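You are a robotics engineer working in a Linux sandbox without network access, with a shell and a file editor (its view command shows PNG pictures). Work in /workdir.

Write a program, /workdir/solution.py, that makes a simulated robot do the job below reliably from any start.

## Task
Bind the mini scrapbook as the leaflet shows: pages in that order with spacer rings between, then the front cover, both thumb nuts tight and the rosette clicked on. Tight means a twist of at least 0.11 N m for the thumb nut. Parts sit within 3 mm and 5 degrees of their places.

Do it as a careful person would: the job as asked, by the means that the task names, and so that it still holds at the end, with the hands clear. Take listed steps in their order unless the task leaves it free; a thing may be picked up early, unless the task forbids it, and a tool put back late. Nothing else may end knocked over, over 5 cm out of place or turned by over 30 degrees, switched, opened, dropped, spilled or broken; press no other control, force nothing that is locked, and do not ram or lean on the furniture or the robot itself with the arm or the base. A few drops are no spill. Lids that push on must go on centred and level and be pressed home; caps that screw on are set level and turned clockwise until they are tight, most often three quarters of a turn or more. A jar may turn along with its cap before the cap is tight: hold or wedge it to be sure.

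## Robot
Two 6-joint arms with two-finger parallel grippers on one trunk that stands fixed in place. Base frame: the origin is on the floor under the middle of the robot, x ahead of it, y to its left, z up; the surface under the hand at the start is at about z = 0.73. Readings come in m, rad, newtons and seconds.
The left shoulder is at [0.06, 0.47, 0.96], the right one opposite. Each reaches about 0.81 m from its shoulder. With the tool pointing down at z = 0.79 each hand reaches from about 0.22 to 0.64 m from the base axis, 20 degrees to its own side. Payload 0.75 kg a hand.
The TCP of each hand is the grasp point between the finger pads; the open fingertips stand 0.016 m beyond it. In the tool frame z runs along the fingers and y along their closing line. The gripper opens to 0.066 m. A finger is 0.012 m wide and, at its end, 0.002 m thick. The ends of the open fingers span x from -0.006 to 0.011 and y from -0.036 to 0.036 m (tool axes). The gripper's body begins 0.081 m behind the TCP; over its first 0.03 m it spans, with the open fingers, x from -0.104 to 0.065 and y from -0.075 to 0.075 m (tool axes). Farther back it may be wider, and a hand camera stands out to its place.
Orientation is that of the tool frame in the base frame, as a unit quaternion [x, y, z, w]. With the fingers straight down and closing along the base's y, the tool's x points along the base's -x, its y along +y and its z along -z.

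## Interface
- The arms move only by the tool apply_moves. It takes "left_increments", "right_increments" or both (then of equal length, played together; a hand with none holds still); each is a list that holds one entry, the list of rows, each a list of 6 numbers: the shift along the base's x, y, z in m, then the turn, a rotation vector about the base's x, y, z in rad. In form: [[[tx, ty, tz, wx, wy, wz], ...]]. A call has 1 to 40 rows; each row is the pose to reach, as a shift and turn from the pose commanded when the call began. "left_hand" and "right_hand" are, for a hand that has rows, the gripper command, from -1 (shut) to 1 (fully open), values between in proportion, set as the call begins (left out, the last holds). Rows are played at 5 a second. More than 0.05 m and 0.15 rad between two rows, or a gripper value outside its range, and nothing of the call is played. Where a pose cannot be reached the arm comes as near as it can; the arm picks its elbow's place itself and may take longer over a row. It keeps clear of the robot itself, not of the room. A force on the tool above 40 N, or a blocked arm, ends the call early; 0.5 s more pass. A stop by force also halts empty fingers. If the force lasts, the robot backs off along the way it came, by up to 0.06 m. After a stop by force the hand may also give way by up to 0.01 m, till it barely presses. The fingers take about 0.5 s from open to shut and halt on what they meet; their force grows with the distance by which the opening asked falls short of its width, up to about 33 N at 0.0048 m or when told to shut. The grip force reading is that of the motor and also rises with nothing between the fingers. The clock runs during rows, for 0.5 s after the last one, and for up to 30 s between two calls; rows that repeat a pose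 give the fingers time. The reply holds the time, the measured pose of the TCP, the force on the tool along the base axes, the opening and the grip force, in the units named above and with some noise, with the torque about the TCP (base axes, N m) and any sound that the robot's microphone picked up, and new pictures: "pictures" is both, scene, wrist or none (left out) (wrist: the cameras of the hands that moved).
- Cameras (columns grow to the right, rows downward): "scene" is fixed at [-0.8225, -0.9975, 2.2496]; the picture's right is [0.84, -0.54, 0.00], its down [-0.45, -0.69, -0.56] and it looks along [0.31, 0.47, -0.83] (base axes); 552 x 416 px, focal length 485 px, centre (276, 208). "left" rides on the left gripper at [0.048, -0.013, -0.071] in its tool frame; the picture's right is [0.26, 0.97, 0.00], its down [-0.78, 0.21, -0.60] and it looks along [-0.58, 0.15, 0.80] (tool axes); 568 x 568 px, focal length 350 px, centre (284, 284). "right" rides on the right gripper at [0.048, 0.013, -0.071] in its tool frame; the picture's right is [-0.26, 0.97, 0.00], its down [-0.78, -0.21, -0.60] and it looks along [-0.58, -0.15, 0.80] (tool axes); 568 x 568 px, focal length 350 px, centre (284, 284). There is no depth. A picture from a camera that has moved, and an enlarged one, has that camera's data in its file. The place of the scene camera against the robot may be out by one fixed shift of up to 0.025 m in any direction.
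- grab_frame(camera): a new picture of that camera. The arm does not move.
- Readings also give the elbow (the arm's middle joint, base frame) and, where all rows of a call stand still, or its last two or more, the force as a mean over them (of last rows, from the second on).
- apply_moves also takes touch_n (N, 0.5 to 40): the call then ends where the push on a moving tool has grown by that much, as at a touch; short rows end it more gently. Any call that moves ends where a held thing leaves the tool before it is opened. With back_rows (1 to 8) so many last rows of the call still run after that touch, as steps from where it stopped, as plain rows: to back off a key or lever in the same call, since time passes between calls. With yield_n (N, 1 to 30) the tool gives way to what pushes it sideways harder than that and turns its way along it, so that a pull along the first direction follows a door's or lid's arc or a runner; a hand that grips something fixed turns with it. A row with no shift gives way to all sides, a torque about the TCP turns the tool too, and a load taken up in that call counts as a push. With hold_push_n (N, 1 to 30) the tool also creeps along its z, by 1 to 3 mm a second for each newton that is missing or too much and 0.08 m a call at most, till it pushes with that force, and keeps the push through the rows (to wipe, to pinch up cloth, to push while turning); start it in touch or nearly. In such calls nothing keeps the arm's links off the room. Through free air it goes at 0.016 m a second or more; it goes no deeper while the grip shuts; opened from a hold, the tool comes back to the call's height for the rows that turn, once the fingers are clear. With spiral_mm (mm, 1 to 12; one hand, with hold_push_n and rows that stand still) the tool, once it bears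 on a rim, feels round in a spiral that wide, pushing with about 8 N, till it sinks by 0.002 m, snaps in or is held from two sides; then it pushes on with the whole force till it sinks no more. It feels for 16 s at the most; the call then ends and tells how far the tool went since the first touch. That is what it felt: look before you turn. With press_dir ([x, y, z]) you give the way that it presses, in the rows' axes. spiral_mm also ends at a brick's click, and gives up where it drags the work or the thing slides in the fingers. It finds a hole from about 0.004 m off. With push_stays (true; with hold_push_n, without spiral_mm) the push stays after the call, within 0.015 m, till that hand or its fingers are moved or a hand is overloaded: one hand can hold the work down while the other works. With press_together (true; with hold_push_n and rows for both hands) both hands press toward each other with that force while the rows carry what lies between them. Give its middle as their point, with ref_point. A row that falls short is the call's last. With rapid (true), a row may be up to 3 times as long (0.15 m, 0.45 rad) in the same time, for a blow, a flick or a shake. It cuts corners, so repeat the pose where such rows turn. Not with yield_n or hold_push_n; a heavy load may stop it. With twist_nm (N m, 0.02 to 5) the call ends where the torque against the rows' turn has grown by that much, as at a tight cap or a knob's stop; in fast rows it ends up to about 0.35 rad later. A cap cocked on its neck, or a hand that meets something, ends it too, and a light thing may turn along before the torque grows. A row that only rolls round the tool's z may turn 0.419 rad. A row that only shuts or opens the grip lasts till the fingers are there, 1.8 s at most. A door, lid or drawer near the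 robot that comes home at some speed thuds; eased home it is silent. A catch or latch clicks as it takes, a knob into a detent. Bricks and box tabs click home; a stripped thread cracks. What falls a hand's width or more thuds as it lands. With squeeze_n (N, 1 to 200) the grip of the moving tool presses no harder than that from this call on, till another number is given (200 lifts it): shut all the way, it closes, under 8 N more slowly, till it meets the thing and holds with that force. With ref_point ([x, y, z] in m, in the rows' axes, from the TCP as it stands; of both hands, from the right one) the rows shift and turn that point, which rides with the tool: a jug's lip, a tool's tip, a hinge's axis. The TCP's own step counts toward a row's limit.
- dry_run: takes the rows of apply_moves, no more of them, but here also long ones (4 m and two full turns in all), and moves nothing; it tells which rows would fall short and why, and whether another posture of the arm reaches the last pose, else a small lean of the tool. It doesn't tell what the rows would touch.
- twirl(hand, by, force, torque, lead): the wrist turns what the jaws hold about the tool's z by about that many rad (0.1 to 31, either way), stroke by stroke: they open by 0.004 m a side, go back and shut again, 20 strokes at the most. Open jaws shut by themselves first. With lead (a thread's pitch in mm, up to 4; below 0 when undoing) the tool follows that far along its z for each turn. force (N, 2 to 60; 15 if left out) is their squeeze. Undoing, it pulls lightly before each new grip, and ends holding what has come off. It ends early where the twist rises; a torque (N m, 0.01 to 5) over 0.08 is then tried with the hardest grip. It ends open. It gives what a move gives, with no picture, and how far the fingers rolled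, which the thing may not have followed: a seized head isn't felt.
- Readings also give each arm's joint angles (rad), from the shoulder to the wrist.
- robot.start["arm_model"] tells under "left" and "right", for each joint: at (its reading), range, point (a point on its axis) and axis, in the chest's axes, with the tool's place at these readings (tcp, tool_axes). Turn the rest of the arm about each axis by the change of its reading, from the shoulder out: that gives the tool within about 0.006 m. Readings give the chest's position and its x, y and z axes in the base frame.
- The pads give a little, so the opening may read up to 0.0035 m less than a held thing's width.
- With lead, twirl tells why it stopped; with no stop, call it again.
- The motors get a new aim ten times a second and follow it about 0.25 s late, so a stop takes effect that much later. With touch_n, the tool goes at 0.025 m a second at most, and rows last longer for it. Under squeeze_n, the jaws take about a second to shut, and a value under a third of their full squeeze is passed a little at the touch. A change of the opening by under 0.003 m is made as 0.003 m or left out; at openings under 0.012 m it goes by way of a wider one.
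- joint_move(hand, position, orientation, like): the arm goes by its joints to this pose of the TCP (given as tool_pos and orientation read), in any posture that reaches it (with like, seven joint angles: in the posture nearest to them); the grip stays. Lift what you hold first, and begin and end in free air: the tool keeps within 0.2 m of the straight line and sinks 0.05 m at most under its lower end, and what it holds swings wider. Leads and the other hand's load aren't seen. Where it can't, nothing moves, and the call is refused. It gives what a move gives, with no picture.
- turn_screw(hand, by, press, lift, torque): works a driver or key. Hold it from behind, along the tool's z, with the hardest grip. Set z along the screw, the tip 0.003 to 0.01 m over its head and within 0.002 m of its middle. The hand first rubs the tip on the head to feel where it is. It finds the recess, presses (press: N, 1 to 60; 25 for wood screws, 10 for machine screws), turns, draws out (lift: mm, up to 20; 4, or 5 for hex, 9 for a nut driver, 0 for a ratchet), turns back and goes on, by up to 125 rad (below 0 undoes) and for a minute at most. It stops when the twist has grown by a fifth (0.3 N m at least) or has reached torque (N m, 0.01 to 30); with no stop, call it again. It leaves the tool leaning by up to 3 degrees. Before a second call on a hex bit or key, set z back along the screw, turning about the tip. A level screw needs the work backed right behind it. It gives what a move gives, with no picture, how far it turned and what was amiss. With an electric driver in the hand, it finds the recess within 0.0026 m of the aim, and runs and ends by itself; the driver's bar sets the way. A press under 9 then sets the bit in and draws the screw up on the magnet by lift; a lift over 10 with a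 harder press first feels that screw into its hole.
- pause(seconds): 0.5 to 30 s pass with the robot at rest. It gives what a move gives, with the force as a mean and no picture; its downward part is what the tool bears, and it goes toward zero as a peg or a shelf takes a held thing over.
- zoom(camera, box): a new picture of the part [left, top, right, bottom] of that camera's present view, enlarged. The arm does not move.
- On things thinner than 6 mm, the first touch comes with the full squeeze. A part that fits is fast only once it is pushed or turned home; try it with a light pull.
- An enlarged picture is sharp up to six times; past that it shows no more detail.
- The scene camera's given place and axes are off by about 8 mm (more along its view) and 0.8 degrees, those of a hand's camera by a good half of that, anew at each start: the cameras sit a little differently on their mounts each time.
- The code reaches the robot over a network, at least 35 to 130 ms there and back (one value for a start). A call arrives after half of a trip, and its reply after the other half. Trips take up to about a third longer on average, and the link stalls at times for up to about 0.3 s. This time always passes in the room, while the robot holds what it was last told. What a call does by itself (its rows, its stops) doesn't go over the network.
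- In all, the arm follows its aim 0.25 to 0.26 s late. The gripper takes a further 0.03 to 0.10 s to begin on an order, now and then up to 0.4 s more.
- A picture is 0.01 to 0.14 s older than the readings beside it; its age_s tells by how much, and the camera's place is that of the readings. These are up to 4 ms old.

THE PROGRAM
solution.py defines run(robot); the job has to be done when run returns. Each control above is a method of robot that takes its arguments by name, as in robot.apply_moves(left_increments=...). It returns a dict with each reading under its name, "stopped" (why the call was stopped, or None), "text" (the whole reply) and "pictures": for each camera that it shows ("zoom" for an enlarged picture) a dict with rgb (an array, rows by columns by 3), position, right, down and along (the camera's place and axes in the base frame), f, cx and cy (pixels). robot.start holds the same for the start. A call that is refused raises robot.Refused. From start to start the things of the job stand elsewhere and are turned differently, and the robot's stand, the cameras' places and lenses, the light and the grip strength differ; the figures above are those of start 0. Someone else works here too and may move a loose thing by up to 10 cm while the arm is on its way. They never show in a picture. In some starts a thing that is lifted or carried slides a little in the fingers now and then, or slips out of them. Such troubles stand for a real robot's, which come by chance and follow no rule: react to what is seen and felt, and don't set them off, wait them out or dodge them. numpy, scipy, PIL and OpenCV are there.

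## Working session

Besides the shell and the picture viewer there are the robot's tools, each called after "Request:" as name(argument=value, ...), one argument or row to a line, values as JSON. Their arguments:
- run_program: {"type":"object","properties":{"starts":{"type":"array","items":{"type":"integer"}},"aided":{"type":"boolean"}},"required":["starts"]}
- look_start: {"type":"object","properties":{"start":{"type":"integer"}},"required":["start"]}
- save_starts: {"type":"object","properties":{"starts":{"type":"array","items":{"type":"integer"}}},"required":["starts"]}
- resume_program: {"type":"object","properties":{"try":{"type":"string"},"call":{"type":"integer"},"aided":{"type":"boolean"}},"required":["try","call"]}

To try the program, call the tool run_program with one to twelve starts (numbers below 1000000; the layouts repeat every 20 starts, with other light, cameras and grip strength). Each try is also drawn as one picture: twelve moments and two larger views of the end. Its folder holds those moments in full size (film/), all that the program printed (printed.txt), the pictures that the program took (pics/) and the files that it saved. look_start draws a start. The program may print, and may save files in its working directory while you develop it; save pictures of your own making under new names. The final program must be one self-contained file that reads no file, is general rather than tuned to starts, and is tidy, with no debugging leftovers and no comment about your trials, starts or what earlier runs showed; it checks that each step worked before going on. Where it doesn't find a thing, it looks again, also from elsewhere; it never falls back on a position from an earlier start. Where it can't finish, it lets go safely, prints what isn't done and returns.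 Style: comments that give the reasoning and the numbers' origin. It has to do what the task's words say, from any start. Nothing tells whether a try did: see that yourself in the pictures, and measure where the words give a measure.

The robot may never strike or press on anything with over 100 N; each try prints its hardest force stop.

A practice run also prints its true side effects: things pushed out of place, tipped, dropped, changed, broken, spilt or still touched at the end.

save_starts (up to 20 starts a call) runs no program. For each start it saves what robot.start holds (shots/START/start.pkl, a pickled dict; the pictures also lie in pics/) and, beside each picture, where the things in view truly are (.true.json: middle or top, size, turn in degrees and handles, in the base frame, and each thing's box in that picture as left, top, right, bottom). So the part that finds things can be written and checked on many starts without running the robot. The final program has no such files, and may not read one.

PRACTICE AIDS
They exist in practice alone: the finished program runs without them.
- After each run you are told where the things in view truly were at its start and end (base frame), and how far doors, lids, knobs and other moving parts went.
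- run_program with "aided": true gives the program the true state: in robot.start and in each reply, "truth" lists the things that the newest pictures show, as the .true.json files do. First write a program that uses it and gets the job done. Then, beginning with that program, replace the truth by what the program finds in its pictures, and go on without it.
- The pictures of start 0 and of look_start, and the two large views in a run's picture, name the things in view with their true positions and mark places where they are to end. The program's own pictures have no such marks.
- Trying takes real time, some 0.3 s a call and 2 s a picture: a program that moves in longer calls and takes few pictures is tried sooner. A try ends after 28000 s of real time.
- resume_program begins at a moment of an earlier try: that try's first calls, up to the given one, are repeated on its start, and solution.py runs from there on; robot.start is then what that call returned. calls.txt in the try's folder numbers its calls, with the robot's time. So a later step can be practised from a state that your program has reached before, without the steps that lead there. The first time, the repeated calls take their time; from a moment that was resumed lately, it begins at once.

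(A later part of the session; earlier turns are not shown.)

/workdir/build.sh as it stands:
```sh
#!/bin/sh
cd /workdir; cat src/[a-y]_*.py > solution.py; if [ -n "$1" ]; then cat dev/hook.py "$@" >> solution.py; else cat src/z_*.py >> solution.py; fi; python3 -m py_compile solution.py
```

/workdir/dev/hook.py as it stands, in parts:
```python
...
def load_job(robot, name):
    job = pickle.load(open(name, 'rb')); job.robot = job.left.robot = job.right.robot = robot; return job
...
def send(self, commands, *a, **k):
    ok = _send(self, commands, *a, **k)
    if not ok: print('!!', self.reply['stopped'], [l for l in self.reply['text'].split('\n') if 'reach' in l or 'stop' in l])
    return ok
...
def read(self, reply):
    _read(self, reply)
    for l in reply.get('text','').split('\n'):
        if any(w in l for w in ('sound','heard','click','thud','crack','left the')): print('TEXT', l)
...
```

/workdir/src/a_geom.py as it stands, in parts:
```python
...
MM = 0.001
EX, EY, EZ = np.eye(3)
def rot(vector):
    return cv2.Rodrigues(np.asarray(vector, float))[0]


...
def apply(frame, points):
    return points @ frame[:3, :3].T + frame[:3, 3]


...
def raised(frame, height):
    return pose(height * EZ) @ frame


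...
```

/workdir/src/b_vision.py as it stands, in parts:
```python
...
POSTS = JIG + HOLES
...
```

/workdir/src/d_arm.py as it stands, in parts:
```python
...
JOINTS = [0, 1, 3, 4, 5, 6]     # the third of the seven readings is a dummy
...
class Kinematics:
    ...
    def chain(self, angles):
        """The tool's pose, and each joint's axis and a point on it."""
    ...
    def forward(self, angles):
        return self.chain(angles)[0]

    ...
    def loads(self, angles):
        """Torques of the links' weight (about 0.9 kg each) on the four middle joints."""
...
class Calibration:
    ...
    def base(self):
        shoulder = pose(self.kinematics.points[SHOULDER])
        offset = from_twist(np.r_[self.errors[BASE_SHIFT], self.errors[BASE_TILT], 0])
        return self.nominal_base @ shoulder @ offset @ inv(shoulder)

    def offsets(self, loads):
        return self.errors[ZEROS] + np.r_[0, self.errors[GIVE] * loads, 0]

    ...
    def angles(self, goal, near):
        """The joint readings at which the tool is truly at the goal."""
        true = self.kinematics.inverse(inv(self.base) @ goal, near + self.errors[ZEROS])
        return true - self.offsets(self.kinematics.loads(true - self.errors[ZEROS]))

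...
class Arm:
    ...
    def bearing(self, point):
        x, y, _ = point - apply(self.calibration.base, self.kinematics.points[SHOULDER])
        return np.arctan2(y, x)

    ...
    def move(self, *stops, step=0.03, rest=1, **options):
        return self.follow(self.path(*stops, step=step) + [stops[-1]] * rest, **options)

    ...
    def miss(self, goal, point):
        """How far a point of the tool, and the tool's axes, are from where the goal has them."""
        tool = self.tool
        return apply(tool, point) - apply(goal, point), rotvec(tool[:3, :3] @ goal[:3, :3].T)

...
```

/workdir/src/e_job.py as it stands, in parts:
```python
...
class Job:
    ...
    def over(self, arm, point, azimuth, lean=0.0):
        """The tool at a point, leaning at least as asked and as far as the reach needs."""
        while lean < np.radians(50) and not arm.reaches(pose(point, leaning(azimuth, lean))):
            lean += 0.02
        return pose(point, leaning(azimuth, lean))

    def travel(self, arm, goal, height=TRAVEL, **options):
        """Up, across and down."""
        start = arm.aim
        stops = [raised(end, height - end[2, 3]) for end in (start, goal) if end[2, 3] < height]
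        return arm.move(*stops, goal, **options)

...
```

```bash
cd /workdir; cat runs/013_start0/printed.txt | sed 's/ \+/ /g' | cut -c1-170
```

```text
yield : [[1.0, 0.0, 0.0], [0.0, 1.0, 0.0], [0.0, 0.0, 1.0]] time_s: 84.2
left_tool_pos: [0.4579, 0.0389, 0.8357]
left_orientation: [0.485, 0.86, -0.092, 0.131]

touch : [[1.0, 0.0, 0.0], [0.0, 1.0, 0.0], [0.0, 0.0, 1.0]] time_s: 112.1
left_tool_pos: [0.4582, 0.0378, 0.8382]
left_orientation: [0.485, 0.859, -0.095, 0.134
rapid : [[1.0, 0.0, 0.0], [0.0, 1.0, 0.0], [0.0, 0.0, 1.0]] time_s: 138.9
left_tool_pos: [0.4578, 0.0389, 0.8379]
left_orientation: [0.485, 0.859, -0.093, 0.135
jm : [[1.0, 0.0, 0.0], [0.0, 1.0, 0.0], [0.0, 0.0, 1.0]] time_s: 165.3
left_tool_pos: [0.458, 0.0367, 0.8276]
left_orientation: [0.483, 0.861, -0.081, 0.133]
yield 3 58.7 [ 12. 16.2 -19.8 -24.3 -9.5 24.3] [0. 0. 0. 0. 0. 0.] [-9.5 10.8 1.7] None
yield 3 59.5 [ 12. 16.2 -19.8 -23.3 -9.5 24.3] [-1. -0.2 0.7 5.8 -1.3 -5.1] [-7.4 9.1 1.8] None
yield 3 60.3 [ 12. 16.2 -19.8 -22.3 -9.5 24.3] [-1.1 0.2 0.3 5.8 -1.3 -5.2] [-7.1 7.6 1.2] None
yield 3 61.1 [ 12. 16.2 -19.8 -21.3 -9.5 24.3] [-1. 0.4 -0.2 5.7 -1.1 -5. ] [-7.1 8.1 1.5] None
yield 3 61.9 [ 12. 16.2 -19.8 -20.3 -9.5 24.3] [-0.8 0.7 -0.7 5.7 -0.9 -4.8] [-6.6 7.3 1.8] None
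yield 3 62.7 [ 12. 16.2 -19.8 -19.3 -9.5 24.3] [-0.5 -0.2 1.4 5.1 -4.1 -4.4] [-6.1 7.6 1.8] None
yield 3 63.5 [ 12. 16.2 -19.8 -18.3 -9.5 24.3] [-0.4 0. 0.9 5.1 -3.9 -4.3] [-5.6 6.4 1.6] None
yield 3 64.2 [ 12. 16.2 -19.8 -17.3 -9.5 24.3] [-0.2 0.4 0.5 5. -3.9 -4.1] [-5.4 5.6 2.2] None
yield 3 65.2 [ 12. 16.2 -19.8 -16.3 -9.5 24.3] [-0.1 0.5 -0. 4.9 -3.5 -3.9] [-5.2 5.6 2. ] None
yield 3 66.0 [ 12. 16.2 -19.8 -15.3 -9.5 24.3] [ 0. 5. -8. 18.9 7.5 -7.3] [-5.7 6.3 1.9] None
yield 3 66.8 [ 12. 16.2 -19.8 -16.3 -9.5 24.3] [-0.1 5.4 -8.4 19. 7.5 -7.4] [-3.3 3.1 1.8] None
yield 3 67.5 [ 12. 16.2 -19.8 -17.3 -9.5 24.3] [-0.1 5.8 -8.7 18.4 7.5 -4.3] [-3.8 2.5 2.6] None
yield 3 68.4 [ 12. 16.2 -19.8 -18.3 -9.5 24.3] [-0.1 5.9 -8.6 18.4 7.2 -4.4] [-2.8 2.9 1.8] None
yield 3 69.2 [ 12. 16.2 -19.8 -19.3 -9.5 24.3] [-0.1 6. -8.5 18.4 7. -4.4] [-3.6 2.8 1.6] None
yield 3 69.9 [ 12. 16.2 -19.8 -20.3 -9.5 24.3] [-1.2 6.2 -8.6 15.3 -0.4 -8.2] [ 2.1 -1.5 2. ] None
yield 3 70.7 [ 12. 16.2 -19.8 -21.3 -9.5 24.3] [-0.8 6.4 -8.5 12.9 -0. -8.4] [-1.1 0.3 2.3] None
yield 3 71.5 [ 12. 16.2 -19.8 -22.3 -9.5 24.3] [-0.8 6.5 -8.4 13. -0.3 -8.4] [-1.6 0.1 1.8] None
yield 3 72.3 [ 12. 16.2 -19.8 -23.3 -9.5 24.3] [-0.7 6.6 -7.8 13. -1. -8.4] [-3. 3.4 0.6] None
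yield 3 73.1 [ 12. 16.2 -19.8 -24.3 -9.5 24.3] [-0.2 6.6 -7.6 7.8 -0.4 -5.2] [-1.7 1.9 1.9] None
yield 3 73.9 [ 12. 16.2 -19.8 -25.3 -9.5 24.3] [-0.2 6.8 -7.4 7.9 -0.9 -5.3] [-0.8 1.8 0.9] None
yield 1 74.7 [ 12. 19.2 -19.8 -25.3 -9.5 24.3] [-0.2 7. -7.3 7.9 -1.1 -5.3] [-0.4 -0.1 2. ] None
yield 1 75.5 [ 12. 22.2 -19.8 -25.3 -9.5 24.3] [-0.2 6.7 -6.3 6.3 0.8 -6.2] [-5. 5.4 1.4] None
yield 1 76.2 [ 12. 25.2 -19.8 -25.3 -9.5 24.3] [-0.2 7.2 -5.9 6.4 -0.1 -6.3] [0.1 0.4 4.2] None
yield 1 77.0 [ 12. 28.2 -19.8 -25.3 -9.5 24.3] [-0.4 10.2 -7.2 6.6 -1.7 -6.8] [ 1.2 -0.2 3.7] None
yield 1 77.8 [ 12. 31.2 -19.8 -25.3 -9.5 24.3] [-0.2 17. -6.1 5.5 3.2 -6.9] [-7.4 7.8 0. ] None
yield 1 78.6 [ 12. 34.2 -19.8 -25.3 -9.5 24.3] [ 0.4 18.8 -7.2 3.3 4.8 -5.1] [-3.2 4.3 2.9] None
yield 1 79.4 [ 12. 37.2 -19.8 -25.3 -9.5 24.3] [-0.1 20.9 -7. 5.8 0.2 -7.3] [-1.5 0.9 3.1] None
yield 1 80.2 [ 12. 40.2 -19.8 -25.3 -9.5 24.3] [ 0.5 21.2 -3.4 2.7 -5.4 -3.8] [ 2.4 -1.9 3.6] None
yield 1 81.0 [ 12. 43.2 -19.8 -25.3 -9.5 24.3] [ 0.4 28.3 -3.9 2.1 2.8 -4.3] [-6.5 7.5 1.9] None
yield 1 81.8 [ 12. 46.2 -19.8 -25.3 -9.5 24.3] [ 0.4 28.5 -3.9 2.1 2.6 -4.4] [-2.4 2.9 2.6] None
yield 1 82.6 [ 12. 16.2 -19.8 -25.3 -9.5 24.3] [ 0.5 28.4 -3.3 2.1 2.1 -4.3] [ 1.8 -3.7 -1.2] None
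yield 1 83.4 [ 12. -13.8 -19.8 -25.3 -9.5 24.3] [ 0.6 18.4 -4. 3.9 3.7 -3.7] [ 0.9 -1. -5.6] None
yield 1 84.2 [ 12. 16.2 -19.8 -25.3 -9.5 24.3] [ 0.3 17.5 -4.6 6.1 3.1 -6.9] [ 0. -1.5 0.2] None
touch 3 85.0 [ 12. 16.2 -19.8 -24.3 -9.5 24.3] [ 0.1 17. -3.6 5.7 0.7 -7. ] [-1.6 2.3 0.1] None
touch 3 85.8 [ 12. 16.2 -19.8 -23.3 -9.5 24.3] [ 0.2 17.3 -4.1 5.6 0.9 -6.8] [-1.8 2.6 1.1] None
touch 3 86.5 [ 12. 16.2 -19.8 -22.3 -9.5 24.3] [ 0.4 17.2 -4.3 5.2 0.9 -4.6] [ 2.6 -1.7 -0.2] None
touch 3 87.3 [ 12. 16.2 -19.8 -21.3 -9.5 24.3] [ 0.4 17.2 -4.3 5.2 0.9 -4.6] [-3.6 3.6 -0.3] None
touch 3 88.1 [ 12. 16.2 -19.8 -20.3 -9.5 24.3] [ 0.3 17.8 -7.2 15.8 5.2 -8. ] [-7.9 7.4 -1. ] None
touch 3 88.9 [ 12. 16.2 -19.8 -19.3 -9.5 24.3] [ 0. 18. -8.4 15.8 6.2 -8.2] [-6.1 5.2 -0.8] None
touch 3 89.7 [ 12. 16.2 -19.8 -18.3 -9.5 24.3] [ -0.8 17.2 -6.5 18.4 3.2 -12.4] [-5.4 4.5 -1.5] None
touch 3 90.5 [ 12. 16.2 -19.8 -17.3 -9.5 24.3] [ -0.8 17.4 -7.6 18.3 4.1 -12.3] [-4.6 4. -1. ] None
touch 3 91.3 [ 12. 16.2 -19.8 -16.3 -9.5 24.3] [ -1.2 17.6 -8.1 18.4 4.4 -12.7] [-1.6 1.2 1. ] None
touch 3 92.1 [ 12. 16.2 -19.8 -15.3 -9.5 24.3] [ -1.2 17.5 -8.2 18.4 4.6 -12.7] [-1.3 0.6 -0.2] None
touch 3 92.9 [ 12. 16.2 -19.8 -16.3 -9.5 24.3] [ -1.2 17.6 -8.1 18.4 4.4 -12.7] [-0.6 2. -0.3] None
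touch 3 93.7 [ 12. 16.2 -19.8 -17.3 -9.5 24.3] [ -1.2 17.5 -8.2 18.4 4.6 -12.7] [-0.6 1.5 -1.1] None
touch 3 94.5 [ 12. 16.2 -19.8 -18.3 -9.5 24.3] [ -1.2 17.5 -8.2 18.4 4.6 -12.7] [-0.9 2.4 0.1] None
touch 3 95.3 [ 12. 16.2 -19.8 -19.3 -9.5 24.3] [ -1.3 17.7 -8.6 18.4 4.9 -12.8] [-2.1 1.6 0.8] None
touch 3 96.0 [ 12. 16.2 -19.8 -20.3 -9.5 24.3] [ -1.2 18. -9.1 18.4 5.1 -12.6] [-1.3 0.1 0.1] None
touch 3 96.8 [ 12. 16.2 -19.8 -21.3 -9.5 24.3] [ -1.2 17.8 -9.2 18.3 5.3 -12.5] [-0.3 0.6 0. ] None
touch 3 97.6 [ 12. 16.2 -19.8 -22.3 -9.5 24.3] [ -1.5 17.8 -9.2 18.4 5.3 -12.8] [-1.4 1.3 0.7] None
touch 3 98.4 [ 12. 16.2 -19.8 -23.3 -9.5 24.3] [ -1.6 17.6 -8.5 11.3 6.3 -11. ] [-4.5 4.8 0.6] None
touch 3 99.2 [ 12. 16.2 -19.8 -24.3 -9.5 24.3] [ -1.4 17.7 -9.1 11.2 6.8 -10.7] [-4.6 4.7 -0.6] None
touch 3 100.2 [ 12. 16.2 -19.8 -25.3 -9.5 24.3] [ -1.6 17.8 -9.7 11.2 7.2 -10.8] [-1.5 0.9 0.5] None
touch 1 101.0 [ 12. 19.2 -19.8 -25.3 -9.5 24.3] [ -1.7 18.1 -10.1 11.2 7.5 -10.9] [-0.7 -0.4 1. ] None
touch 1 101.8 [ 12. 22.2 -19.8 -25.3 -9.5 24.3] [ -1.6 17.4 -8.7 10.6 2.7 -11.9] [ 5. -4.6 1.3] None
touch 1 102.6 [ 12. 25.2 -19.8 -25.3 -9.5 24.3] [ -1. 17.3 -6.4 7.6 -1.2 -10.1] [-2.6 3.3 1.1] None
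touch 1 103.4 [ 12. 28.2 -19.8 -25.3 -9.5 24.3] [-0.4 16.7 -4.4 5. -2.2 -8.3] [-0.8 0.5 2.7] None
touch 1 104.2 [ 12. 31.2 -19.8 -25.3 -9.5 24.3] [ 0.3 18.9 -6.3 4.8 -2.5 -7.5] [ 3.6 -3.5 3.1] None
touch 1 105.0 [ 12. 34.2 -19.8 -25.3 -9.5 24.3] [ -1. 18.1 -2.6 12.9 -6.8 -11.7] [-3.3 3.9 2.6] None
touch 1 105.8 [ 12. 37.2 -19.8 -25.3 -9.5 24.3] [ -0.9 20.5 -4.8 9.1 -2. -11.1] [-0.7 1.1 3.7] None
touch 1 106.6 [ 12. 40.2 -19.8 -25.3 -9.5 24.3] [ -0.6 20.8 -3.9 8.6 -5.2 -10.9] [ 0.2 -1. 4.1] None
touch 1 107.3 [ 12. 43.2 -19.8 -25.3 -9.5 24.3] [ -0.2 28.1 -4.2 7.3 0.6 -10.5] [-6.8 5.9 1.6] None
touch 1 108.2 [ 12. 46.2 -19.8 -25.3 -9.5 24.3] [ -0.4 29.6 -4.1 8.1 1. -11.2] [-5.4 5.6 1.6] None
touch 1 109.5 [ 12. 16.2 -19.8 -25.3 -9.5 24.3] [ -0.2 29.2 -3.2 8.5 2.5 -11.2] [ 2.6 -2.6 -2.5] None
touch 1 110.8 [ 12. -13.8 -19.8 -25.3 -9.5 24.3] [ 0.3 12.4 -1.1 10.7 1.8 -10.2] [ 1.5 -2.2 -6.3] None
touch 1 112.1 [ 12. 16.2 -19.8 -25.3 -9.5 24.3] [ -0.2 13.2 -3.4 12.2 -0.9 -11.6] [ 3.9 -3.2 1.3] None
rapid 3 112.9 [ 12. 16.2 -19.8 -24.3 -9.5 24.3] [ -0.1 13.1 -2.8 12.2 -1.4 -11.6] [ 2.9 -3.2 0.1] None
rapid 3 113.7 [ 12. 16.2 -19.8 -23.3 -9.5 24.3] [ -0.1 13.1 -2.8 12.2 -1.4 -11.6] [-3.6 2.5 -0.3] None
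rapid 3 114.5 [ 12. 16.2 -19.8 -22.3 -9.5 24.3] [ -0.1 13.4 -3.9 12.1 -0.7 -11.4] [-3. 1.9 -0.6] None
rapid 3 115.2 [ 12. 16.2 -19.8 -21.3 -9.5 24.3] [ -0.1 13.4 -3.9 12.1 -0.7 -11.4] [-2.7 1.7 0.4] None
rapid 3 116.0 [ 12. 16.2 -19.8 -20.3 -9.5 24.3] [ -0.1 13.4 -3.9 12.1 -0.7 -11.4] [ 3.4 -3.6 1.4] None
rapid 3 116.8 [ 12. 16.2 -19.8 -19.3 -9.5 24.3] [ -0.2 13.3 -3.3 12.2 -1.2 -11.7] [ 2.7 -2.9 0.7] None
rapid 3 117.6 [ 12. 16.2 -19.8 -18.3 -9.5 24.3] [ 0.2 13.6 -3.8 10.6 -1.3 -3.1] [ 3.3 -2.4 2.2] None
rapid 3 118.4 [ 12. 16.2 -19.8 -17.3 -9.5 24.3] [ 0.3 13.5 -3.3 10.6 -1.8 -3. ] [ 1.7 -2. -0.1] None
rapid 3 119.2 [ 12. 16.2 -19.8 -16.3 -9.5 24.3] [ 0.5 13.4 -2.7 10.6 -2.3 -3. ] [ 1.7 -2. 0.8] None
rapid 3 120.0 [ 12. 16.2 -19.8 -15.3 -9.5 24.3] [ 0.5 13.4 -2.7 10.6 -2.3 -3. ] [ 0.4 -1.7 0.9] None
rapid 3 120.8 [ 12. 16.2 -19.8 -16.3 -9.5 24.3] [ 0.6 13.3 -2.2 10.6 -2.7 -2.9] [ 1.2 -1.5 0.3] None
rapid 3 121.6 [ 12. 16.2 -19.8 -17.3 -9.5 24.3] [ 0.1 13. -1.4 13.3 -3.6 -4.8] [ 3.1 -3.8 0.8] None
rapid 3 122.4 [ 12. 16.2 -19.8 -18.3 -9.5 24.3] [ 0. 12.9 -0.9 13.4 -4. -5.1] [ 1.8 -2.3 0.2] None
rapid 3 123.2 [ 12. 16.2 -19.8 -19.3 -9.5 24.3] [ 0.3 12.7 0.3 13.4 -4.9 -4.9] [ 2.6 -2.6 1. ] None
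rapid 3 124.0 [ 12. 16.2 -19.8 -20.3 -9.5 24.3] [ 0.1 12.6 0.8 13.5 -5.4 -5.2] [ 2.8 -2.5 0.4] None
rapid 3 124.8 [ 12. 16.2 -19.8 -21.3 -9.5 24.3] [ 0.1 12.6 0.8 13.5 -5.4 -5.2] [ 1.9 -2.1 1.7] None
rapid 3 125.6 [ 12. 16.2 -19.8 -22.3 -9.5 24.3] [ 0. 12.5 1.4 13.6 -5.8 -5.4] [ 3. -2.3 -0.2] None
rapid 3 126.4 [ 12. 16.2 -19.8 -23.3 -9.5 24.3] [ 0.1 12.8 0.9 13.5 -5.6 -5.2] [-2.2 2.1 -0.8] None
rapid 3 127.4 [ 12. 16.2 -19.8 -24.3 -9.5 24.3] [-0.4 13. 0.2 11.8 -4.6 -7.5] [-3.4 4.7 0. ] None
rapid 3 128.2 [ 12. 16.2 -19.8 -25.3 -9.5 24.3] [ 0.4 13.8 -1.8 4.6 -0.1 -4.4] [-6.5 5.8 -1.1] None
rapid 1 129.0 [ 12. 19.2 -19.8 -25.3 -9.5 24.3] [ 0.2 13.9 -2.4 4.6 0.3 -4.5] [-1. 2.1 0.7] None
rapid 1 129.8 [ 12. 22.2 -19.8 -25.3 -9.5 24.3] [-0.6 13. 0.7 8.3 -8.5 -6.2] [ 1. -0.6 0.7] None
rapid 1 130.6 [ 12. 25.2 -19.8 -25.3 -9.5 24.3] [-0.4 13.1 0.9 9.1 -6.6 -8. ] [ 0.7 -1. 2.5] None
rapid 1 131.4 [ 12. 28.2 -19.8 -25.3 -9.5 24.3] [ -0.6 14.6 0.5 12.2 -8.3 -11. ] [-2.2 2.2 1.1] None
rapid 1 132.2 [ 12. 31.2 -19.8 -25.3 -9.5 24.3] [ -0.5 15. -1.6 8.2 -1.7 -10.1] [-2.8 3.3 2. ] None
rapid 1 133.2 [ 12. 34.2 -19.8 -25.3 -9.5 24.3] [ -0.4 15.8 -1. 7.8 -5.1 -10.1] [ 0.2 -0.2 3.2] None
rapid 1 134.0 [ 12. 37.2 -19.8 -25.3 -9.5 24.3] [ -0.9 15.6 4.2 8.3 -10.2 -9.6] [ 1.4 -2.1 3.9] None
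rapid 1 134.8 [ 12. 40.2 -19.8 -25.3 -9.5 24.3] [-0.1 21.7 5.8 4.6 -4.4 -9.5] [-8.2 9.7 1.7] None
rapid 1 135.6 [ 12. 43.2 -19.8 -25.3 -9.5 24.3] [ -0.4 23.7 3.6 5.7 -0.4 -10.1] [-6.6 6.8 2.6] None
rapid 1 136.4 [ 12. 46.2 -19.8 -25.3 -9.5 24.3] [ -0.9 25. 4.1 7.6 -6.3 -12.1] [ 1.3 -0.8 3.7] None
rapid 1 137.2 [ 12. 16.2 -19.8 -25.3 -9.5 24.3] [ -0.8 25.1 3.9 8.6 -2.3 -12.2] [ 0.3 -0.2 -2.2] None
rapid 1 138.0 [ 12. -13.8 -19.8 -25.3 -9.5 24.3] [-0. 11. 3.5 8.6 -0.9 -9.9] [ 6.1 -5. -4.5] None
rapid 1 138.9 [ 12. 16.2 -19.8 -25.3 -9.5 24.3] [ 0.5 9.1 5.2 6.9 -6.6 -8.8] [-2.1 2.2 0.4] None
jm 3 139.7 [ 12. 16.2 -19.8 -24.3 -9.5 24.3] [ 8.3 21. -3.5 -18.2 -11.2 17.3] [-10.4 11. 0. ] None
jm 3 140.5 [ 12. 16.2 -19.8 -23.3 -9.5 24.3] [ 9.2 23.5 -8. -21.3 -8.8 20.1] [-10.1 11.4 0.4] None
jm 3 141.3 [ 12. 16.2 -19.8 -22.3 -9.5 24.3] [ 9.6 24.5 -10.6 -21.6 -7.2 20.8] [-10.5 9.7 0.5] None
jm 3 142.1 [ 12. 16.2 -19.8 -21.3 -9.5 24.3] [ 9.6 24.7 -11.1 -21. -7. 17.7] [-9.1 9.2 1.1] None
jm 3 142.9 [ 12. 16.2 -19.8 -20.3 -9.5 24.3] [ 9.7 25.4 -12.7 -21.2 -6.1 18. ] [-7.9 9.3 1.7] None
jm 3 143.7 [ 12. 16.2 -19.8 -19.3 -9.5 24.3] [ 9.8 25.6 -13.2 -21.2 -5.9 18.2] [-7.7 8.6 0.9] None
jm 3 144.5 [ 12. 16.2 -19.8 -18.3 -9.5 24.3] [ 10. 25.9 -13.7 -21.3 -5.7 18.3] [-6.6 7.8 1.6] None
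jm 3 145.3 [ 12. 16.2 -19.8 -17.3 -9.5 24.3] [ 10.2 26.8 -14. -22.2 -6.5 23.5] [-2.2 2.8 2.6] None
jm 3 146.1 [ 12. 16.2 -19.8 -16.3 -9.5 24.3] [ 10.8 26.8 -13.8 -18.3 -7.9 26.5] [-0.7 0.9 2.7] None
jm 3 146.8 [ 12. 16.2 -19.8 -15.3 -9.5 24.3] [ 10.7 26.8 -13.2 -18.2 -8.6 26.3] [-0.2 0.8 2.8] None
jm 3 147.6 [ 12. 16.2 -19.8 -16.3 -9.5 24.3] [ 10.8 26.7 -12.6 -18.2 -9.1 26.4] [-0.9 0.2 1.9] None
jm 3 148.4 [ 12. 16.2 -19.8 -17.3 -9.5 24.3] [ 10.9 26.8 -12. -18.2 -9.8 26.4] [-0.7 1.5 1.4] None
jm 3 149.2 [ 12. 16.2 -19.8 -18.3 -9.5 24.3] [ 11. 26.3 -11. -18.2 -10.2 26.4] [-0.9 1. 1.5] None
jm 3 150.0 [ 12. 16.2 -19.8 -19.3 -9.5 24.3] [ 11. 26.4 -10.9 -18.1 -10.4 26.3] [-4.1 4.4 2.2] None
jm 3 150.8 [ 12. 16.2 -19.8 -20.3 -9.5 24.3] [ 11. 26.4 -10.9 -18.1 -10.4 26.3] [-4.1 4.2 1.4] None
jm 3 151.6 [ 12. 16.2 -19.8 -21.3 -9.5 24.3] [ 11. 26.6 -10.8 -18.1 -10.7 26.3] [-4.8 3. 1.8] None
jm 3 152.4 [ 12. 16.2 -19.8 -22.3 -9.5 24.3] [ 10.9 27.2 -12.4 -19.2 -7.1 22.5] [-8.5 8.1 1.6] None
jm 3 153.2 [ 12. 16.2 -19.8 -23.3 -9.5 24.3] [ 10.8 27.5 -12.9 -19.2 -6.9 22.4] [-8.5 7.9 1.8] None
jm 3 153.9 [ 12. 16.2 -19.8 -24.3 -9.5 24.3] [ 10.8 28. -13.9 -19.2 -6.4 22.5] [-7.6 8.4 1.1] None
jm 3 154.8 [ 12. 16.2 -19.8 -25.3 -9.5 24.3] [ 10.9 28.3 -14.4 -19.3 -6.2 22.7] [-7.8 6.1 1. ] None
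jm 1 155.6 [ 12. 19.2 -19.8 -25.3 -9.5 24.3] [ 11.4 27.9 -13.5 -24.8 -7.6 24.1] [ 0.5 -1.1 2.2] None
jm 1 156.3 [ 12. 22.2 -19.8 -25.3 -9.5 24.3] [ 11.1 29.6 -15.6 -25.3 -9.1 24. ] [ 1.3 -0.6 2.7] None
jm 1 157.1 [ 12. 25.2 -19.8 -25.3 -9.5 24.3] [ 10.5 31.7 -14.1 -26. -10.2 20.8] [-3.6 4.6 2.9] None
jm 1 157.9 [ 12. 28.2 -19.8 -25.3 -9.5 24.3] [ 10.7 32.3 -13.5 -26.3 -11.2 22.1] [-0.1 0.2 3.9] None
jm 1 158.7 [ 12. 31.2 -19.8 -25.3 -9.5 24.3] [ 10.9 34.6 -14.5 -26. -12.7 21. ] [ 2.3 -1.6 3. ] None
jm 1 159.6 [ 12. 34.2 -19.8 -25.3 -9.5 24.3] [ 10.8 42.2 -13.4 -26.3 -6.7 22. ] [-7.9 9.6 1.1] None
jm 1 160.4 [ 12. 37.2 -19.8 -25.3 -9.5 24.3] [ 10.7 42.3 -11.9 -26.4 -8.2 22.9] [-3.3 4.7 3.8] None
jm 1 161.2 [ 12. 40.2 -19.8 -25.3 -9.5 24.3] [ 11.2 43.6 -10.6 -27. -12.6 23.4] [-1.4 1.4 2.9] None
jm 1 162.0 [ 12. 43.2 -19.8 -25.3 -9.5 24.3] [ 11.2 45.9 -12.2 -27.8 -15.5 25.4] [ 2.8 -1.3 4.4] None
jm 1 162.8 [ 12. 46.2 -19.8 -25.3 -9.5 24.3] [ 10.9 55. -11.8 -29. -5.8 25.1] [-7.7 8.2 2.9] None
jm 1 163.6 [ 12. 16.2 -19.8 -25.3 -9.5 24.3] [ 11.7 55. -12.1 -31.9 -5.1 27.4] [-1.5 2.4 -4. ] None
jm 1 164.4 [ 12. -13.8 -19.8 -25.3 -9.5 24.3] [ 12.1 36.1 -11.6 -27. -8.8 26.5] [ 8. -7.7 -4.3] None
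jm 1 165.3 [ 12. 16.2 -19.8 -25.3 -9.5 24.3] [ 11.6 35.8 -12. -26.6 -8.2 24.9] [-3.2 3.8 -1. ] None
```

```bash
cd /workdir; cat > dev/x3.py <<'E'
def run(robot):
    job = load_job(robot, '/workdir/runs/011_start0/job.pkl'); L, R = job.left, job.right
    A=L; p=POSTS[0]+[0,0,.1]; az=A.bearing(p)
    job.travel(A, job.over(A,p,az-.2,np.radians(20)))
    np.set_printoptions(precision=1)
    Rz=rot(-az*EZ); p0=np.array(A.reply['left_tool_pos']); q0=np.array(A.reply['left_joint angles'])[JOINTS]
    def P(): return Rz@(np.array(A.reply['left_tool_pos'])-p0)*1e3
    def Q(): return np.round((np.array(A.reply['left_joint angles'])[JOINTS]-q0)*1e3).astype(int)
    def go(rows,**o): A.read(robot.apply_moves(left_increments=[[[float(x) for x in r] for r in rows]],**o))
    print('still')
    for k in range(4): go([[0]*6]*2); print(P(),Q(),Rz@A.force)
    zt=A.kinematics.forward(A.command)[:3,2]; t=Rz.T@EY
    print('tangential .2mm steps')
    for k in range(10): go([[*(t*.0002),0,0,0]]); print(P(),Q(),Rz@A.force)
    print('same with roll jiggle')
    for k in range(10): go([[*(t*.0002),*(zt*.05)],[*(t*.0002),0,0,0]]); print(P(),Q(),Rz@A.force)
    for name,n in (('slow',12),('fast',2)):
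        print(name,'descents'); out=[]
        for dz in [0]*5+[1,2,3,4,5,6]:
            rows=[[0,0,.045,0,0,0]]*2+[[0,0,z,0,0,0] for z in np.linspace(.045,-dz*MM,n+1)[1:]]
            go(rows[:2]) ; go([[0,0,r[2]-.045,0,0,0] for r in rows[2:]]); print(dz,P(),Q(),Rz@A.force); go([[0,0,dz*MM,0,0,0]])
E
./build.sh dev/x3.py
```

```text
(no output)
```

Request:
resume_program(
  try="011_start0",
  call=39,
  aided=true,
)

```text
start 0: the program ran to its end; ended at 164 s after 91 calls; force stops 0; side effects: none; picture: runs/014_start0/film.png
truly, at the start (base frame, m): photo page middle [0.433, -0.22, 0.759], turned -90.0 degrees; spacer ring middle [0.333, 0.3, 0.757], turned -90.0 degrees; spacer ring middle [0.333, -0.34, 0.757], turned -90.0 degrees; photo page middle [0.533, 0.17, 0.759], turned -90.0 degrees; spacer ring middle [0.383, 0.3, 0.757], turned -90.0 degrees; spacer ring middle [0.383, -0.34, 0.757], turned -90.0 degrees; photo page middle [0.333, -0.22, 0.759], turned -90.0 degrees; spacer ring middle [0.433, -0.34, 0.757], turned -90.0 degrees; photo page middle [0.333, 0.17, 0.759], turned -90.0 degrees; spacer ring middle [0.483, -0.34, 0.757], turned -90.0 degrees; photo page middle [0.533, -0.22, 0.759], turned -90.0 degrees; spacer ring middle [0.533, -0.34, 0.757], turned -90.0 degrees; front cover middle [0.433, 0.17, 0.758], turned -90.0 degrees; thumb nut middle [0.358, 0.045, 0.753], turned 90.0 degrees; thumb nut middle [0.34, -0.013, 0.753], turned 114.0 degrees; snap rosette middle [0.358, -0.082, 0.757], turned 90.0 degrees
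truly, at the end (base frame, m): photo page middle [0.433, -0.22, 0.759], turned -90.0 degrees; spacer ring middle [0.333, -0.34, 0.757], turned -90.0 degrees; photo page middle [0.533, 0.17, 0.759], turned -90.0 degrees; spacer ring middle [0.383, -0.34, 0.757], turned -90.0 degrees; photo page middle [0.333, -0.22, 0.759], turned -90.0 degrees; spacer ring middle [0.433, -0.34, 0.757], turned -90.0 degrees; photo page middle [0.333, 0.17, 0.759], turned -90.0 degrees; spacer ring middle [0.483, -0.34, 0.757], turned -90.0 degrees; photo page middle [0.533, -0.22, 0.759], turned -90.0 degrees; spacer ring middle [0.533, -0.34, 0.757], turned -90.0 degrees; front cover middle [0.433, 0.17, 0.758], turned -90.0 degrees; snap rosette middle [0.358, -0.082, 0.757], turned 90.0 degrees; back cover middle [0.478, -0.025, 0.778], turned -90.0 degrees; binding board middle [0.433, -0.02, 0.744], turned -90.0 degrees; mini scrapbook leaflet middle [0.743, -0.128, 0.863], turned -82.0 degrees; pink baby t-shirt middle [0.66, -0.566, 0.752], its own corners (two of the hem, then the upper outer ends) [[0.707, -0.593, 0.732], [0.647, -0.623, 0.732], [0.612, -0.595, 0.731], [0.738, -0.499, 0.731]], the middle of its top edge [0.631, -0.573, 0.76], 28% lying open
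 0.7 -0.3  0.3] [ 0  2 -2  0  0  0] [-12.6  -1.1   0.8]
[ 0.8 -0.3  0.3] [ 0  2 -4  0  0  0] [-11.2  -0.4   1.1]
tangential .2mm steps
[ 0.9 -0.5  0.3] [ 0  2 -4  0  0  0] [-10.7   0.    0.6]
[ 0.9 -0.5  0.3] [ 0  2 -4  0  0  0] [-11.3   0.    0.8]
[ 1.  -0.5  0.3] [ 0  4 -6  0  0  0] [-8.7 -0.9  1.4]
[ 1.1 -0.6  0.3] [ 0  4 -6  2  0  0] [-5.8 -0.9  1. ]
[ 1.1 -0.6  0.2] [ 0  4 -6  2  0  0] [-6.2 -0.1  2.1]
[ 0.9 -0.7 -0.2] [ 0  4 -6  2  0  0] [-4.9 -0.7  1.4]
[ 0.9 -0.7 -0.3] [ 0  4 -6  2  0  0] [-4.5 -0.1  1.7]
[ 0.8 -0.7 -0.4] [ 0  4 -6  2  0  0] [-4.9 -0.2  1.9]
[ 0.9 -0.8 -0.5] [ 0  4 -6  2  0  0] [-4.8 -0.4  1.9]
[ 0.8 -0.9 -0.6] [ 0  4 -6  2  0  0] [-4.5 -0.1  1.9]
same with roll jiggle
[ 1.6 -0.1 -0.4] [ 0  6 -6 -2 -5 -9] [3.8 0.2 2.6]
[ 1.3 -1.3 -0.6] [ 2  6 -6  0 -1 -6] [-7.6 -1.9  0.1]
[ 0.4 -0.5 -0.7] [ 2  6 -7 -3  6 -4] [-15.4  -0.1   0.4]
[ 0.8 -1.2 -0.5] [  2   6  -7   2   4 -14] [ 1.2 -0.2  2.2]
[ 1.1 -0.4 -0.7] [ 2  6 -7 -3  2 -6] [0.6 0.7 3. ]
[ 1.8 -0.8 -0.7] [ 2  6 -7  0 -3 -9] [4.9 0.2 2. ]
[ 1.  -0.8 -2.5] [ 2  6  0  0 -8 -9] [6.7 1.1 2.7]
[-0.3 -0.4 -2.9] [ 2  6  0 -2 -3 -7] [-6.   0.4  0. ]
[-0.5 -0.2 -2.6] [ 2  7 -2 -3  0 -6] [-14.8  -0.7  -0.1]
[-0.  -0.8 -2.2] [  2   7  -6   0   2 -11] [-0.3 -0.2  2.6]
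slow descents
0 [ 2.4 -0.6  4.5] [ 0 -1 -9  2  2 -4] [ 2.8 -0.2  4.2]
0 [1.8 0.4 4.4] [-2 -3 -6  0  0 -2] [3.1 0.4 4.8]
0 [2.7 0.1 3.8] [  0   0 -13   2   4  -6] [ 3.1 -0.1  3.5]
0 [2.  0.5 4.7] [-2 -3 -7  2  2 -4] [ 2.6 -0.3  3.8]
0 [2.  0.7 3.8] [-2 -1 -7  2  2 -4] [ 3.7 -0.5  4.7]
1 [2.7 0.6 3.8] [ -2   0 -13   2   4  -4] [ 2.8 -0.2  3.5]
2 [1.8 0.8 1.8] [-2  2 -6  2 -1 -7] [ 0.2 -0.1  2.8]
3 [2.4 0.8 1. ] [-2  4 -7  2 -5 -6] [3.3 0.  3.7]
4 [ 2.5  1.  -0.1] [-2  7 -7  4 -7 -7] [2.2 0.3 3.5]
5 [ 3.1  0.8 -1.6] [-2  9 -9  4 -8 -9] [ 1.9 -0.9  3.2]
6 [ 2.4  0.6 -2.3] [ -2   9  -6   4 -10  -7] [ 0.6 -0.3  2.8]
fast descents
0 [2.2 0.7 3.9] [ -2   0 -11   2   4  -4] [3.1 0.1 4.1]
0 [1.8 0.5 6.1] [ -2  -5 -11   2   7  -4] [ 2.8 -0.2  3.4]
0 [1.5 0.6 6.6] [-2 -7 -7  2  7 -4] [ 2.4 -1.1  4.7]
0 [0.5 0.4 6.8] [ -2 -10  -2   2   6  -7] [ 3.2 -0.6  3.8]
0 [2.4 0.8 4.7] [ -2  -1 -11   0   6  -2] [3.2 0.5 3.7]
1 [3.5 0.2 3.1] [  0   6 -18   0   4  -2] [ 2.7 -0.2  3.1]
2 [3.9 0.1 2.8] [  0   7 -21   2   6  -4] [ 2.1 -0.5  4.1]
3 [ 2.  -0.1  0.5] [-2  4 -4  4 -7 -7] [4.  0.  3.2]
4 [2.4 0.7 1.9] [-2  4 -9  2 -1 -6] [3.1 0.6 4.3]
5 [3.6 0.5 1.3] [ -2   9 -18   2   2  -6] [3.  0.2 4.6]
6 [ 3.2  0.5 -0.2] [ -2   7 -11   2  -5  -4] [2.8 0.1 4. ]
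```

```bash
cd /workdir; head -28 runs/014_start0/printed.txt | sed 's/ \+/ /g' | cut -c1-170
```

```text
still
[ 0.2 -0.1 0.1] [ 0 2 -2 0 0 0] [-15.1 0.2 1.4]
[ 0.4 -0.1 0.1] [ 0 2 -2 0 0 0] [-12.5 -0.2 0.9]
[ 0.7 -0.3 0.3] [ 0 2 -2 0 0 0] [-12.6 -1.1 0.8]
[ 0.8 -0.3 0.3] [ 0 2 -4 0 0 0] [-11.2 -0.4 1.1]
tangential .2mm steps
[ 0.9 -0.5 0.3] [ 0 2 -4 0 0 0] [-10.7 0. 0.6]
[ 0.9 -0.5 0.3] [ 0 2 -4 0 0 0] [-11.3 0. 0.8]
[ 1. -0.5 0.3] [ 0 4 -6 0 0 0] [-8.7 -0.9 1.4]
[ 1.1 -0.6 0.3] [ 0 4 -6 2 0 0] [-5.8 -0.9 1. ]
[ 1.1 -0.6 0.2] [ 0 4 -6 2 0 0] [-6.2 -0.1 2.1]
[ 0.9 -0.7 -0.2] [ 0 4 -6 2 0 0] [-4.9 -0.7 1.4]
[ 0.9 -0.7 -0.3] [ 0 4 -6 2 0 0] [-4.5 -0.1 1.7]
[ 0.8 -0.7 -0.4] [ 0 4 -6 2 0 0] [-4.9 -0.2 1.9]
[ 0.9 -0.8 -0.5] [ 0 4 -6 2 0 0] [-4.8 -0.4 1.9]
[ 0.8 -0.9 -0.6] [ 0 4 -6 2 0 0] [-4.5 -0.1 1.9]
same with roll jiggle
[ 1.6 -0.1 -0.4] [ 0 6 -6 -2 -5 -9] [3.8 0.2 2.6]
[ 1.3 -1.3 -0.6] [ 2 6 -6 0 -1 -6] [-7.6 -1.9 0.1]
[ 0.4 -0.5 -0.7] [ 2 6 -7 -3 6 -4] [-15.4 -0.1 0.4]
[ 0.8 -1.2 -0.5] [ 2 6 -7 2 4 -14] [ 1.2 -0.2 2.2]
[ 1.1 -0.4 -0.7] [ 2 6 -7 -3 2 -6] [0.6 0.7 3. ]
[ 1.8 -0.8 -0.7] [ 2 6 -7 0 -3 -9] [4.9 0.2 2. ]
[ 1. -0.8 -2.5] [ 2 6 0 0 -8 -9] [6.7 1.1 2.7]
[-0.3 -0.4 -2.9] [ 2 6 0 -2 -3 -7] [-6. 0.4 0. ]
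[-0.5 -0.2 -2.6] [ 2 7 -2 -3 0 -6] [-14.8 -0.7 -0.1]
[-0. -0.8 -2.2] [ 2 7 -6 0 2 -11] [-0.3 -0.2 2.6]
slow descents
```

```bash
cd /workdir; cat > dev/x3.py <<'E'
def run(robot):
    job = load_job(robot, '/workdir/runs/011_start0/job.pkl'); L, R = job.left, job.right
    A=L; D=[]
    np.set_printoptions(precision=1)
    def jm(c):
        T=A.kinematics.forward(c); like=np.zeros(7); like[JOINTS]=c
        A.read(robot.joint_move(hand='left',position=T[:3,3].tolist(),orientation=Rotation.from_matrix(T[:3,:3]).as_quat().tolist(),like=like.tolist())); A.command=c.copy()
    jm(A.angles)
    def steer(point, shift, turn, drop, rows):
        cal=A.calibration
        c=cal.angles(raised(cal.tool(A.command),-drop),A.command)
        tool,ax,pt=A.kinematics.chain(c+cal.offsets(A.kinematics.loads(c))); B=cal.base[:3,:3]
        J=np.c_[np.cross(ax,apply(tool,point)-pt)@B.T,ax@B.T][3:,[0,1,5]].T
        c[3:]+=np.linalg.solve(J,np.r_[shift[:2],turn[2]])
        A.send(list(np.linspace(A.command,c,rows+1)[1:]))
    point=np.array([.0035,0,.01])
    for p,lean,daz in ((POSTS[0],10,-.2),(POSTS[1]+[.04,-.04,0],25,0),(np.array([-.1,.25,0]),10,0)):
      p=p+[0,0,.09]; az=A.bearing(p); Rz=rot(-az*EZ); goal=job.over(A,p,az+daz,np.radians(lean))
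      job.travel(A,raised(goal,.045))
      for gain,rows,drop in ((0,1,3),(.5,1,3),(.8,1,3),(.5,3,3),(.8,3,3),(.5,1,1.5),(.5,3,5)):
        A.goal=A.angles; A.move(raised(goal,.055),raised(goal,.025),step=.01)
        s,t=A.miss(goal,point); e0=A.command-A.angles; s0=s; E=[]
        steer(point,-s,-t,4*MM,2)
        for k in range(9):
            s,t=A.miss(goal,point); E.append(Rz@s*1e3); steer(point,-gain*s,-gain*t,drop*MM,rows)
        E=np.array(E); print(gain,rows,drop,'arr',Rz@s0*1e3,'e',e0*1e3,'tilt',np.degrees(t)); print('   r',E[:,0],'t',E[:,1],'dz',np.diff(E[:,2]))
E
./build.sh dev/x3.py
```

```text
(no output)
```

Request:
resume_program(
  try="011_start0",
  call=39,
  aided=true,
)

```text
start 0: the program ran to its end; ended at 331 s after 235 calls; force stops 0; side effects: none; picture: runs/015_start0/film.png
truly, at the start (base frame, m): photo page middle [0.433, -0.22, 0.759], turned -90.0 degrees; spacer ring middle [0.333, 0.3, 0.757], turned -90.0 degrees; spacer ring middle [0.333, -0.34, 0.757], turned -90.0 degrees; photo page middle [0.533, 0.17, 0.759], turned -90.0 degrees; spacer ring middle [0.383, 0.3, 0.757], turned -90.0 degrees; spacer ring middle [0.383, -0.34, 0.757], turned -90.0 degrees; photo page middle [0.333, -0.22, 0.759], turned -90.0 degrees; spacer ring middle [0.433, -0.34, 0.757], turned -90.0 degrees; photo page middle [0.333, 0.17, 0.759], turned -90.0 degrees; spacer ring middle [0.483, -0.34, 0.757], turned -90.0 degrees; photo page middle [0.533, -0.22, 0.759], turned -90.0 degrees; spacer ring middle [0.533, -0.34, 0.757], turned -90.0 degrees; front cover middle [0.433, 0.17, 0.758], turned -90.0 degrees; thumb nut middle [0.358, 0.045, 0.753], turned 90.0 degrees; thumb nut middle [0.34, -0.013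, 0.753], turned 114.0 degrees; snap rosette middle [0.358, -0.082, 0.757], turned 90.0 degrees
truly, at the end (base frame, m): photo page middle [0.433, -0.22, 0.759], turned -90.0 degrees; spacer ring middle [0.333, -0.34, 0.757], turned -90.0 degrees; photo page middle [0.533, 0.17, 0.759], turned -90.0 degrees; spacer ring middle [0.383, -0.34, 0.757], turned -90.0 degrees; photo page middle [0.333, -0.22, 0.759], turned -90.0 degrees; spacer ring middle [0.433, -0.34, 0.757], turned -90.0 degrees; photo page middle [0.333, 0.17, 0.759], turned -90.0 degrees; spacer ring middle [0.483, -0.34, 0.757], turned -90.0 degrees; photo page middle [0.533, -0.22, 0.759], turned -90.0 degrees; spacer ring middle [0.533, -0.34, 0.757], turned -90.0 degrees; front cover middle [0.433, 0.17, 0.758], turned -90.0 degrees; snap rosette middle [0.358, -0.082, 0.757], turned 90.0 degrees; binding board middle [0.433, -0.02, 0.744], turned -90.0 degrees; back cover middle [0.478, -0.025, 0.778], turned -90.0 degrees; pink baby t-shirt middle [0.66, -0.566, 0.752], its own corners (two of the hem, then the upper outer ends) [[0.707, -0.593, 0.732], [0.647, -0.623, 0.732], [0.612, -0.595, 0.731], [0.738, -0.499, 0.731]], the middle of its top edge [0.631, -0.573, 0.76], 28% lying open
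.3  0.2 -0.4] tilt [ 0.7  0.4 -0. ]
   r [-0.4 -0.   0.2 -0.7 -0.4 -0.1  0.5  0.8 -0.7] t [-0.7 -0.5  1.5  0.8  0.2  0.   0.  -0.   0.1] dz [-2.3 -4.1 -6.1 -0.8 -1.6 -3.1 -2.5 -5.6]
0.8 3 3 arr [-1.4 -1.1 11.5] e [ -1.5 -14.9  10.8   0.2 -14.1  -3. ] tilt [0.5 0.1 0. ]
   r [-0.4 -1.1 -0.2  1.5  0.7 -0.4 -0.6  0.6 -0.1] t [-0.5 -0.1  0.6  0.7 -0.4 -0.2 -0.2 -0.1  0.1] dz [-5.  -0.7  0.1 -2.9 -3.7 -1.1 -2.7 -3.5]
0.5 1 1.5 arr [-1.  -0.7 13.6] e [ -0.7 -10.1   6.6  -0.9  -9.9  -1.1] tilt [0.6 0.1 0. ]
   r [-0.2  0.1 -0.6 -0.8 -0.5 -0.5 -0.2 -0.4  0.2] t [-0.3  0.2  0.   0.  -0.1  0.2 -0.   0.2  0.5] dz [-3.9 -2.3 -0.3 -1.2 -1.  -2.5 -1.5 -4.1]
0.5 3 5 arr [-1.  -0.2 11.9] e [  0.1 -11.1   3.1  -1.4  -5.5   0. ] tilt [0.5 0.5 0.1]
   r [-0.3 -0.3 -0.3 -0.  -1.2  0.7 -1.  -0.7 -0.7] t [ 0.2  0.3 -0.3 -0.4 -0.3  0.3 -0.1 -0.4 -0.4] dz [-4.  -5.2 -4.8 -9.1 -5.  -5.8 -2.3 -5.8]
0 1 3 arr [ 2.  -0.7 23. ] e [-1.1  1.6  1.6 -2.1 -5.5  5.1] tilt [0.5 0.7 0.2]
   r [-0.8 -0.7 -0.  -0.5 -0.5  0.1  0.1 -0.2 -0. ] t [-0.3 -0.2 -0.2 -0.2 -0.3 -0.1 -0.1 -0.2 -0.1] dz [-2.6 -2.6 -2.9 -3.1 -3.2 -2.3 -3.  -3.4]
0.5 1 3 arr [ 1.5 -1.1 22.6] e [ -4.7   3.8  -3.6   4.7   0.7 -11.5] tilt [1.  0.9 0.2]
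   r [ 0.5  0.6  0.   0.1  0.5  0.  -0.1 -0.8 -0.7] t [-0.7  0.7  0.8 -0.7 -0.6 -0.1  0.1  0.1  0.2] dz [-3.6 -2.8 -3.5 -3.1 -2.3 -3.4 -3.3 -3.7]
0.8 1 3 arr [ 2.1 -1.1 22.3] e [-3.8  0.5 -0.   2.7 -1.6 -2.9] tilt [ 0.8  0.8 -0. ]
   r [ 0.2 -0.4  0.4 -0.4  0.2  0.3 -0.2  0.2 -0.5] t [-1.   1.3 -0.2  0.1  0.  -0.2 -0.2  0.1  0.5] dz [-3.4 -2.  -2.7 -3.  -3.3 -2.4 -3.2 -2.7]
0.5 3 3 arr [ 1.9 -1.1 22.2] e [-2.5  0.1  0.3 -1.  -2.7 -3.4] tilt [ 0.9  0.5 -0. ]
   r [-0.4  0.6  0.2 -0.  -0.2  0.4  0.  -0.3  0.4] t [ 0.7  0.4 -0.4 -0.3 -0.4  0.  -0.1 -0.1 -0. ] dz [-2.4 -3.5 -2.7 -2.6 -3.1 -2.6 -3.4 -2.7]
0.8 3 3 arr [ 3.4 -0.7 21.8] e [-0.2 -4.5  5.1 -4.4 -2.2  1.3] tilt [ 0.5  0.6 -0.1]
   r [ 0.7 -1.9 -1.1  0.3 -0.1 -0.4 -0.5  0.1  0.5] t [ 0.4  0.4  0.6 -0.5 -0.5 -0.2  0.3  0.3  0.3] dz [-2.2 -3.3 -3.  -2.4 -3.3 -2.8 -2.7 -2.9]
0.5 1 1.5 arr [ 2.8 -0.7 21.3] e [-2.1 -2.3 -0.6  1.3  4.4 -6.5] tilt [0.7 0.8 0.3]
   r [ 0.2 -1.7 -1.7  0.6  0.5  0.2 -0.  -0.7 -0.7] t [-0.4 -0.2 -0.1  0.1  0.1  0.4  0.3  0.2  0.2] dz [-3.2 -1.5  0.2 -1.5 -1.1 -1.1 -2.4 -2.3]
0.5 3 5 arr [ 2.   0.1 21.3] e [-0.8 -0.7 -2.9  3.   4.3 -0.1] tilt [ 0.8  0.7 -0.1]
   r [ 0.6  0.1 -0.3 -0.3 -0.1 -0.2  0.4  0.6  0.4] t [-0.1 -0.1 -0.3 -0.4 -0.4 -0.3 -0.1  0.1  0.1] dz [-5.  -5.1 -4.8 -5.  -4.1 -5.2 -5.4 -5.4]
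```

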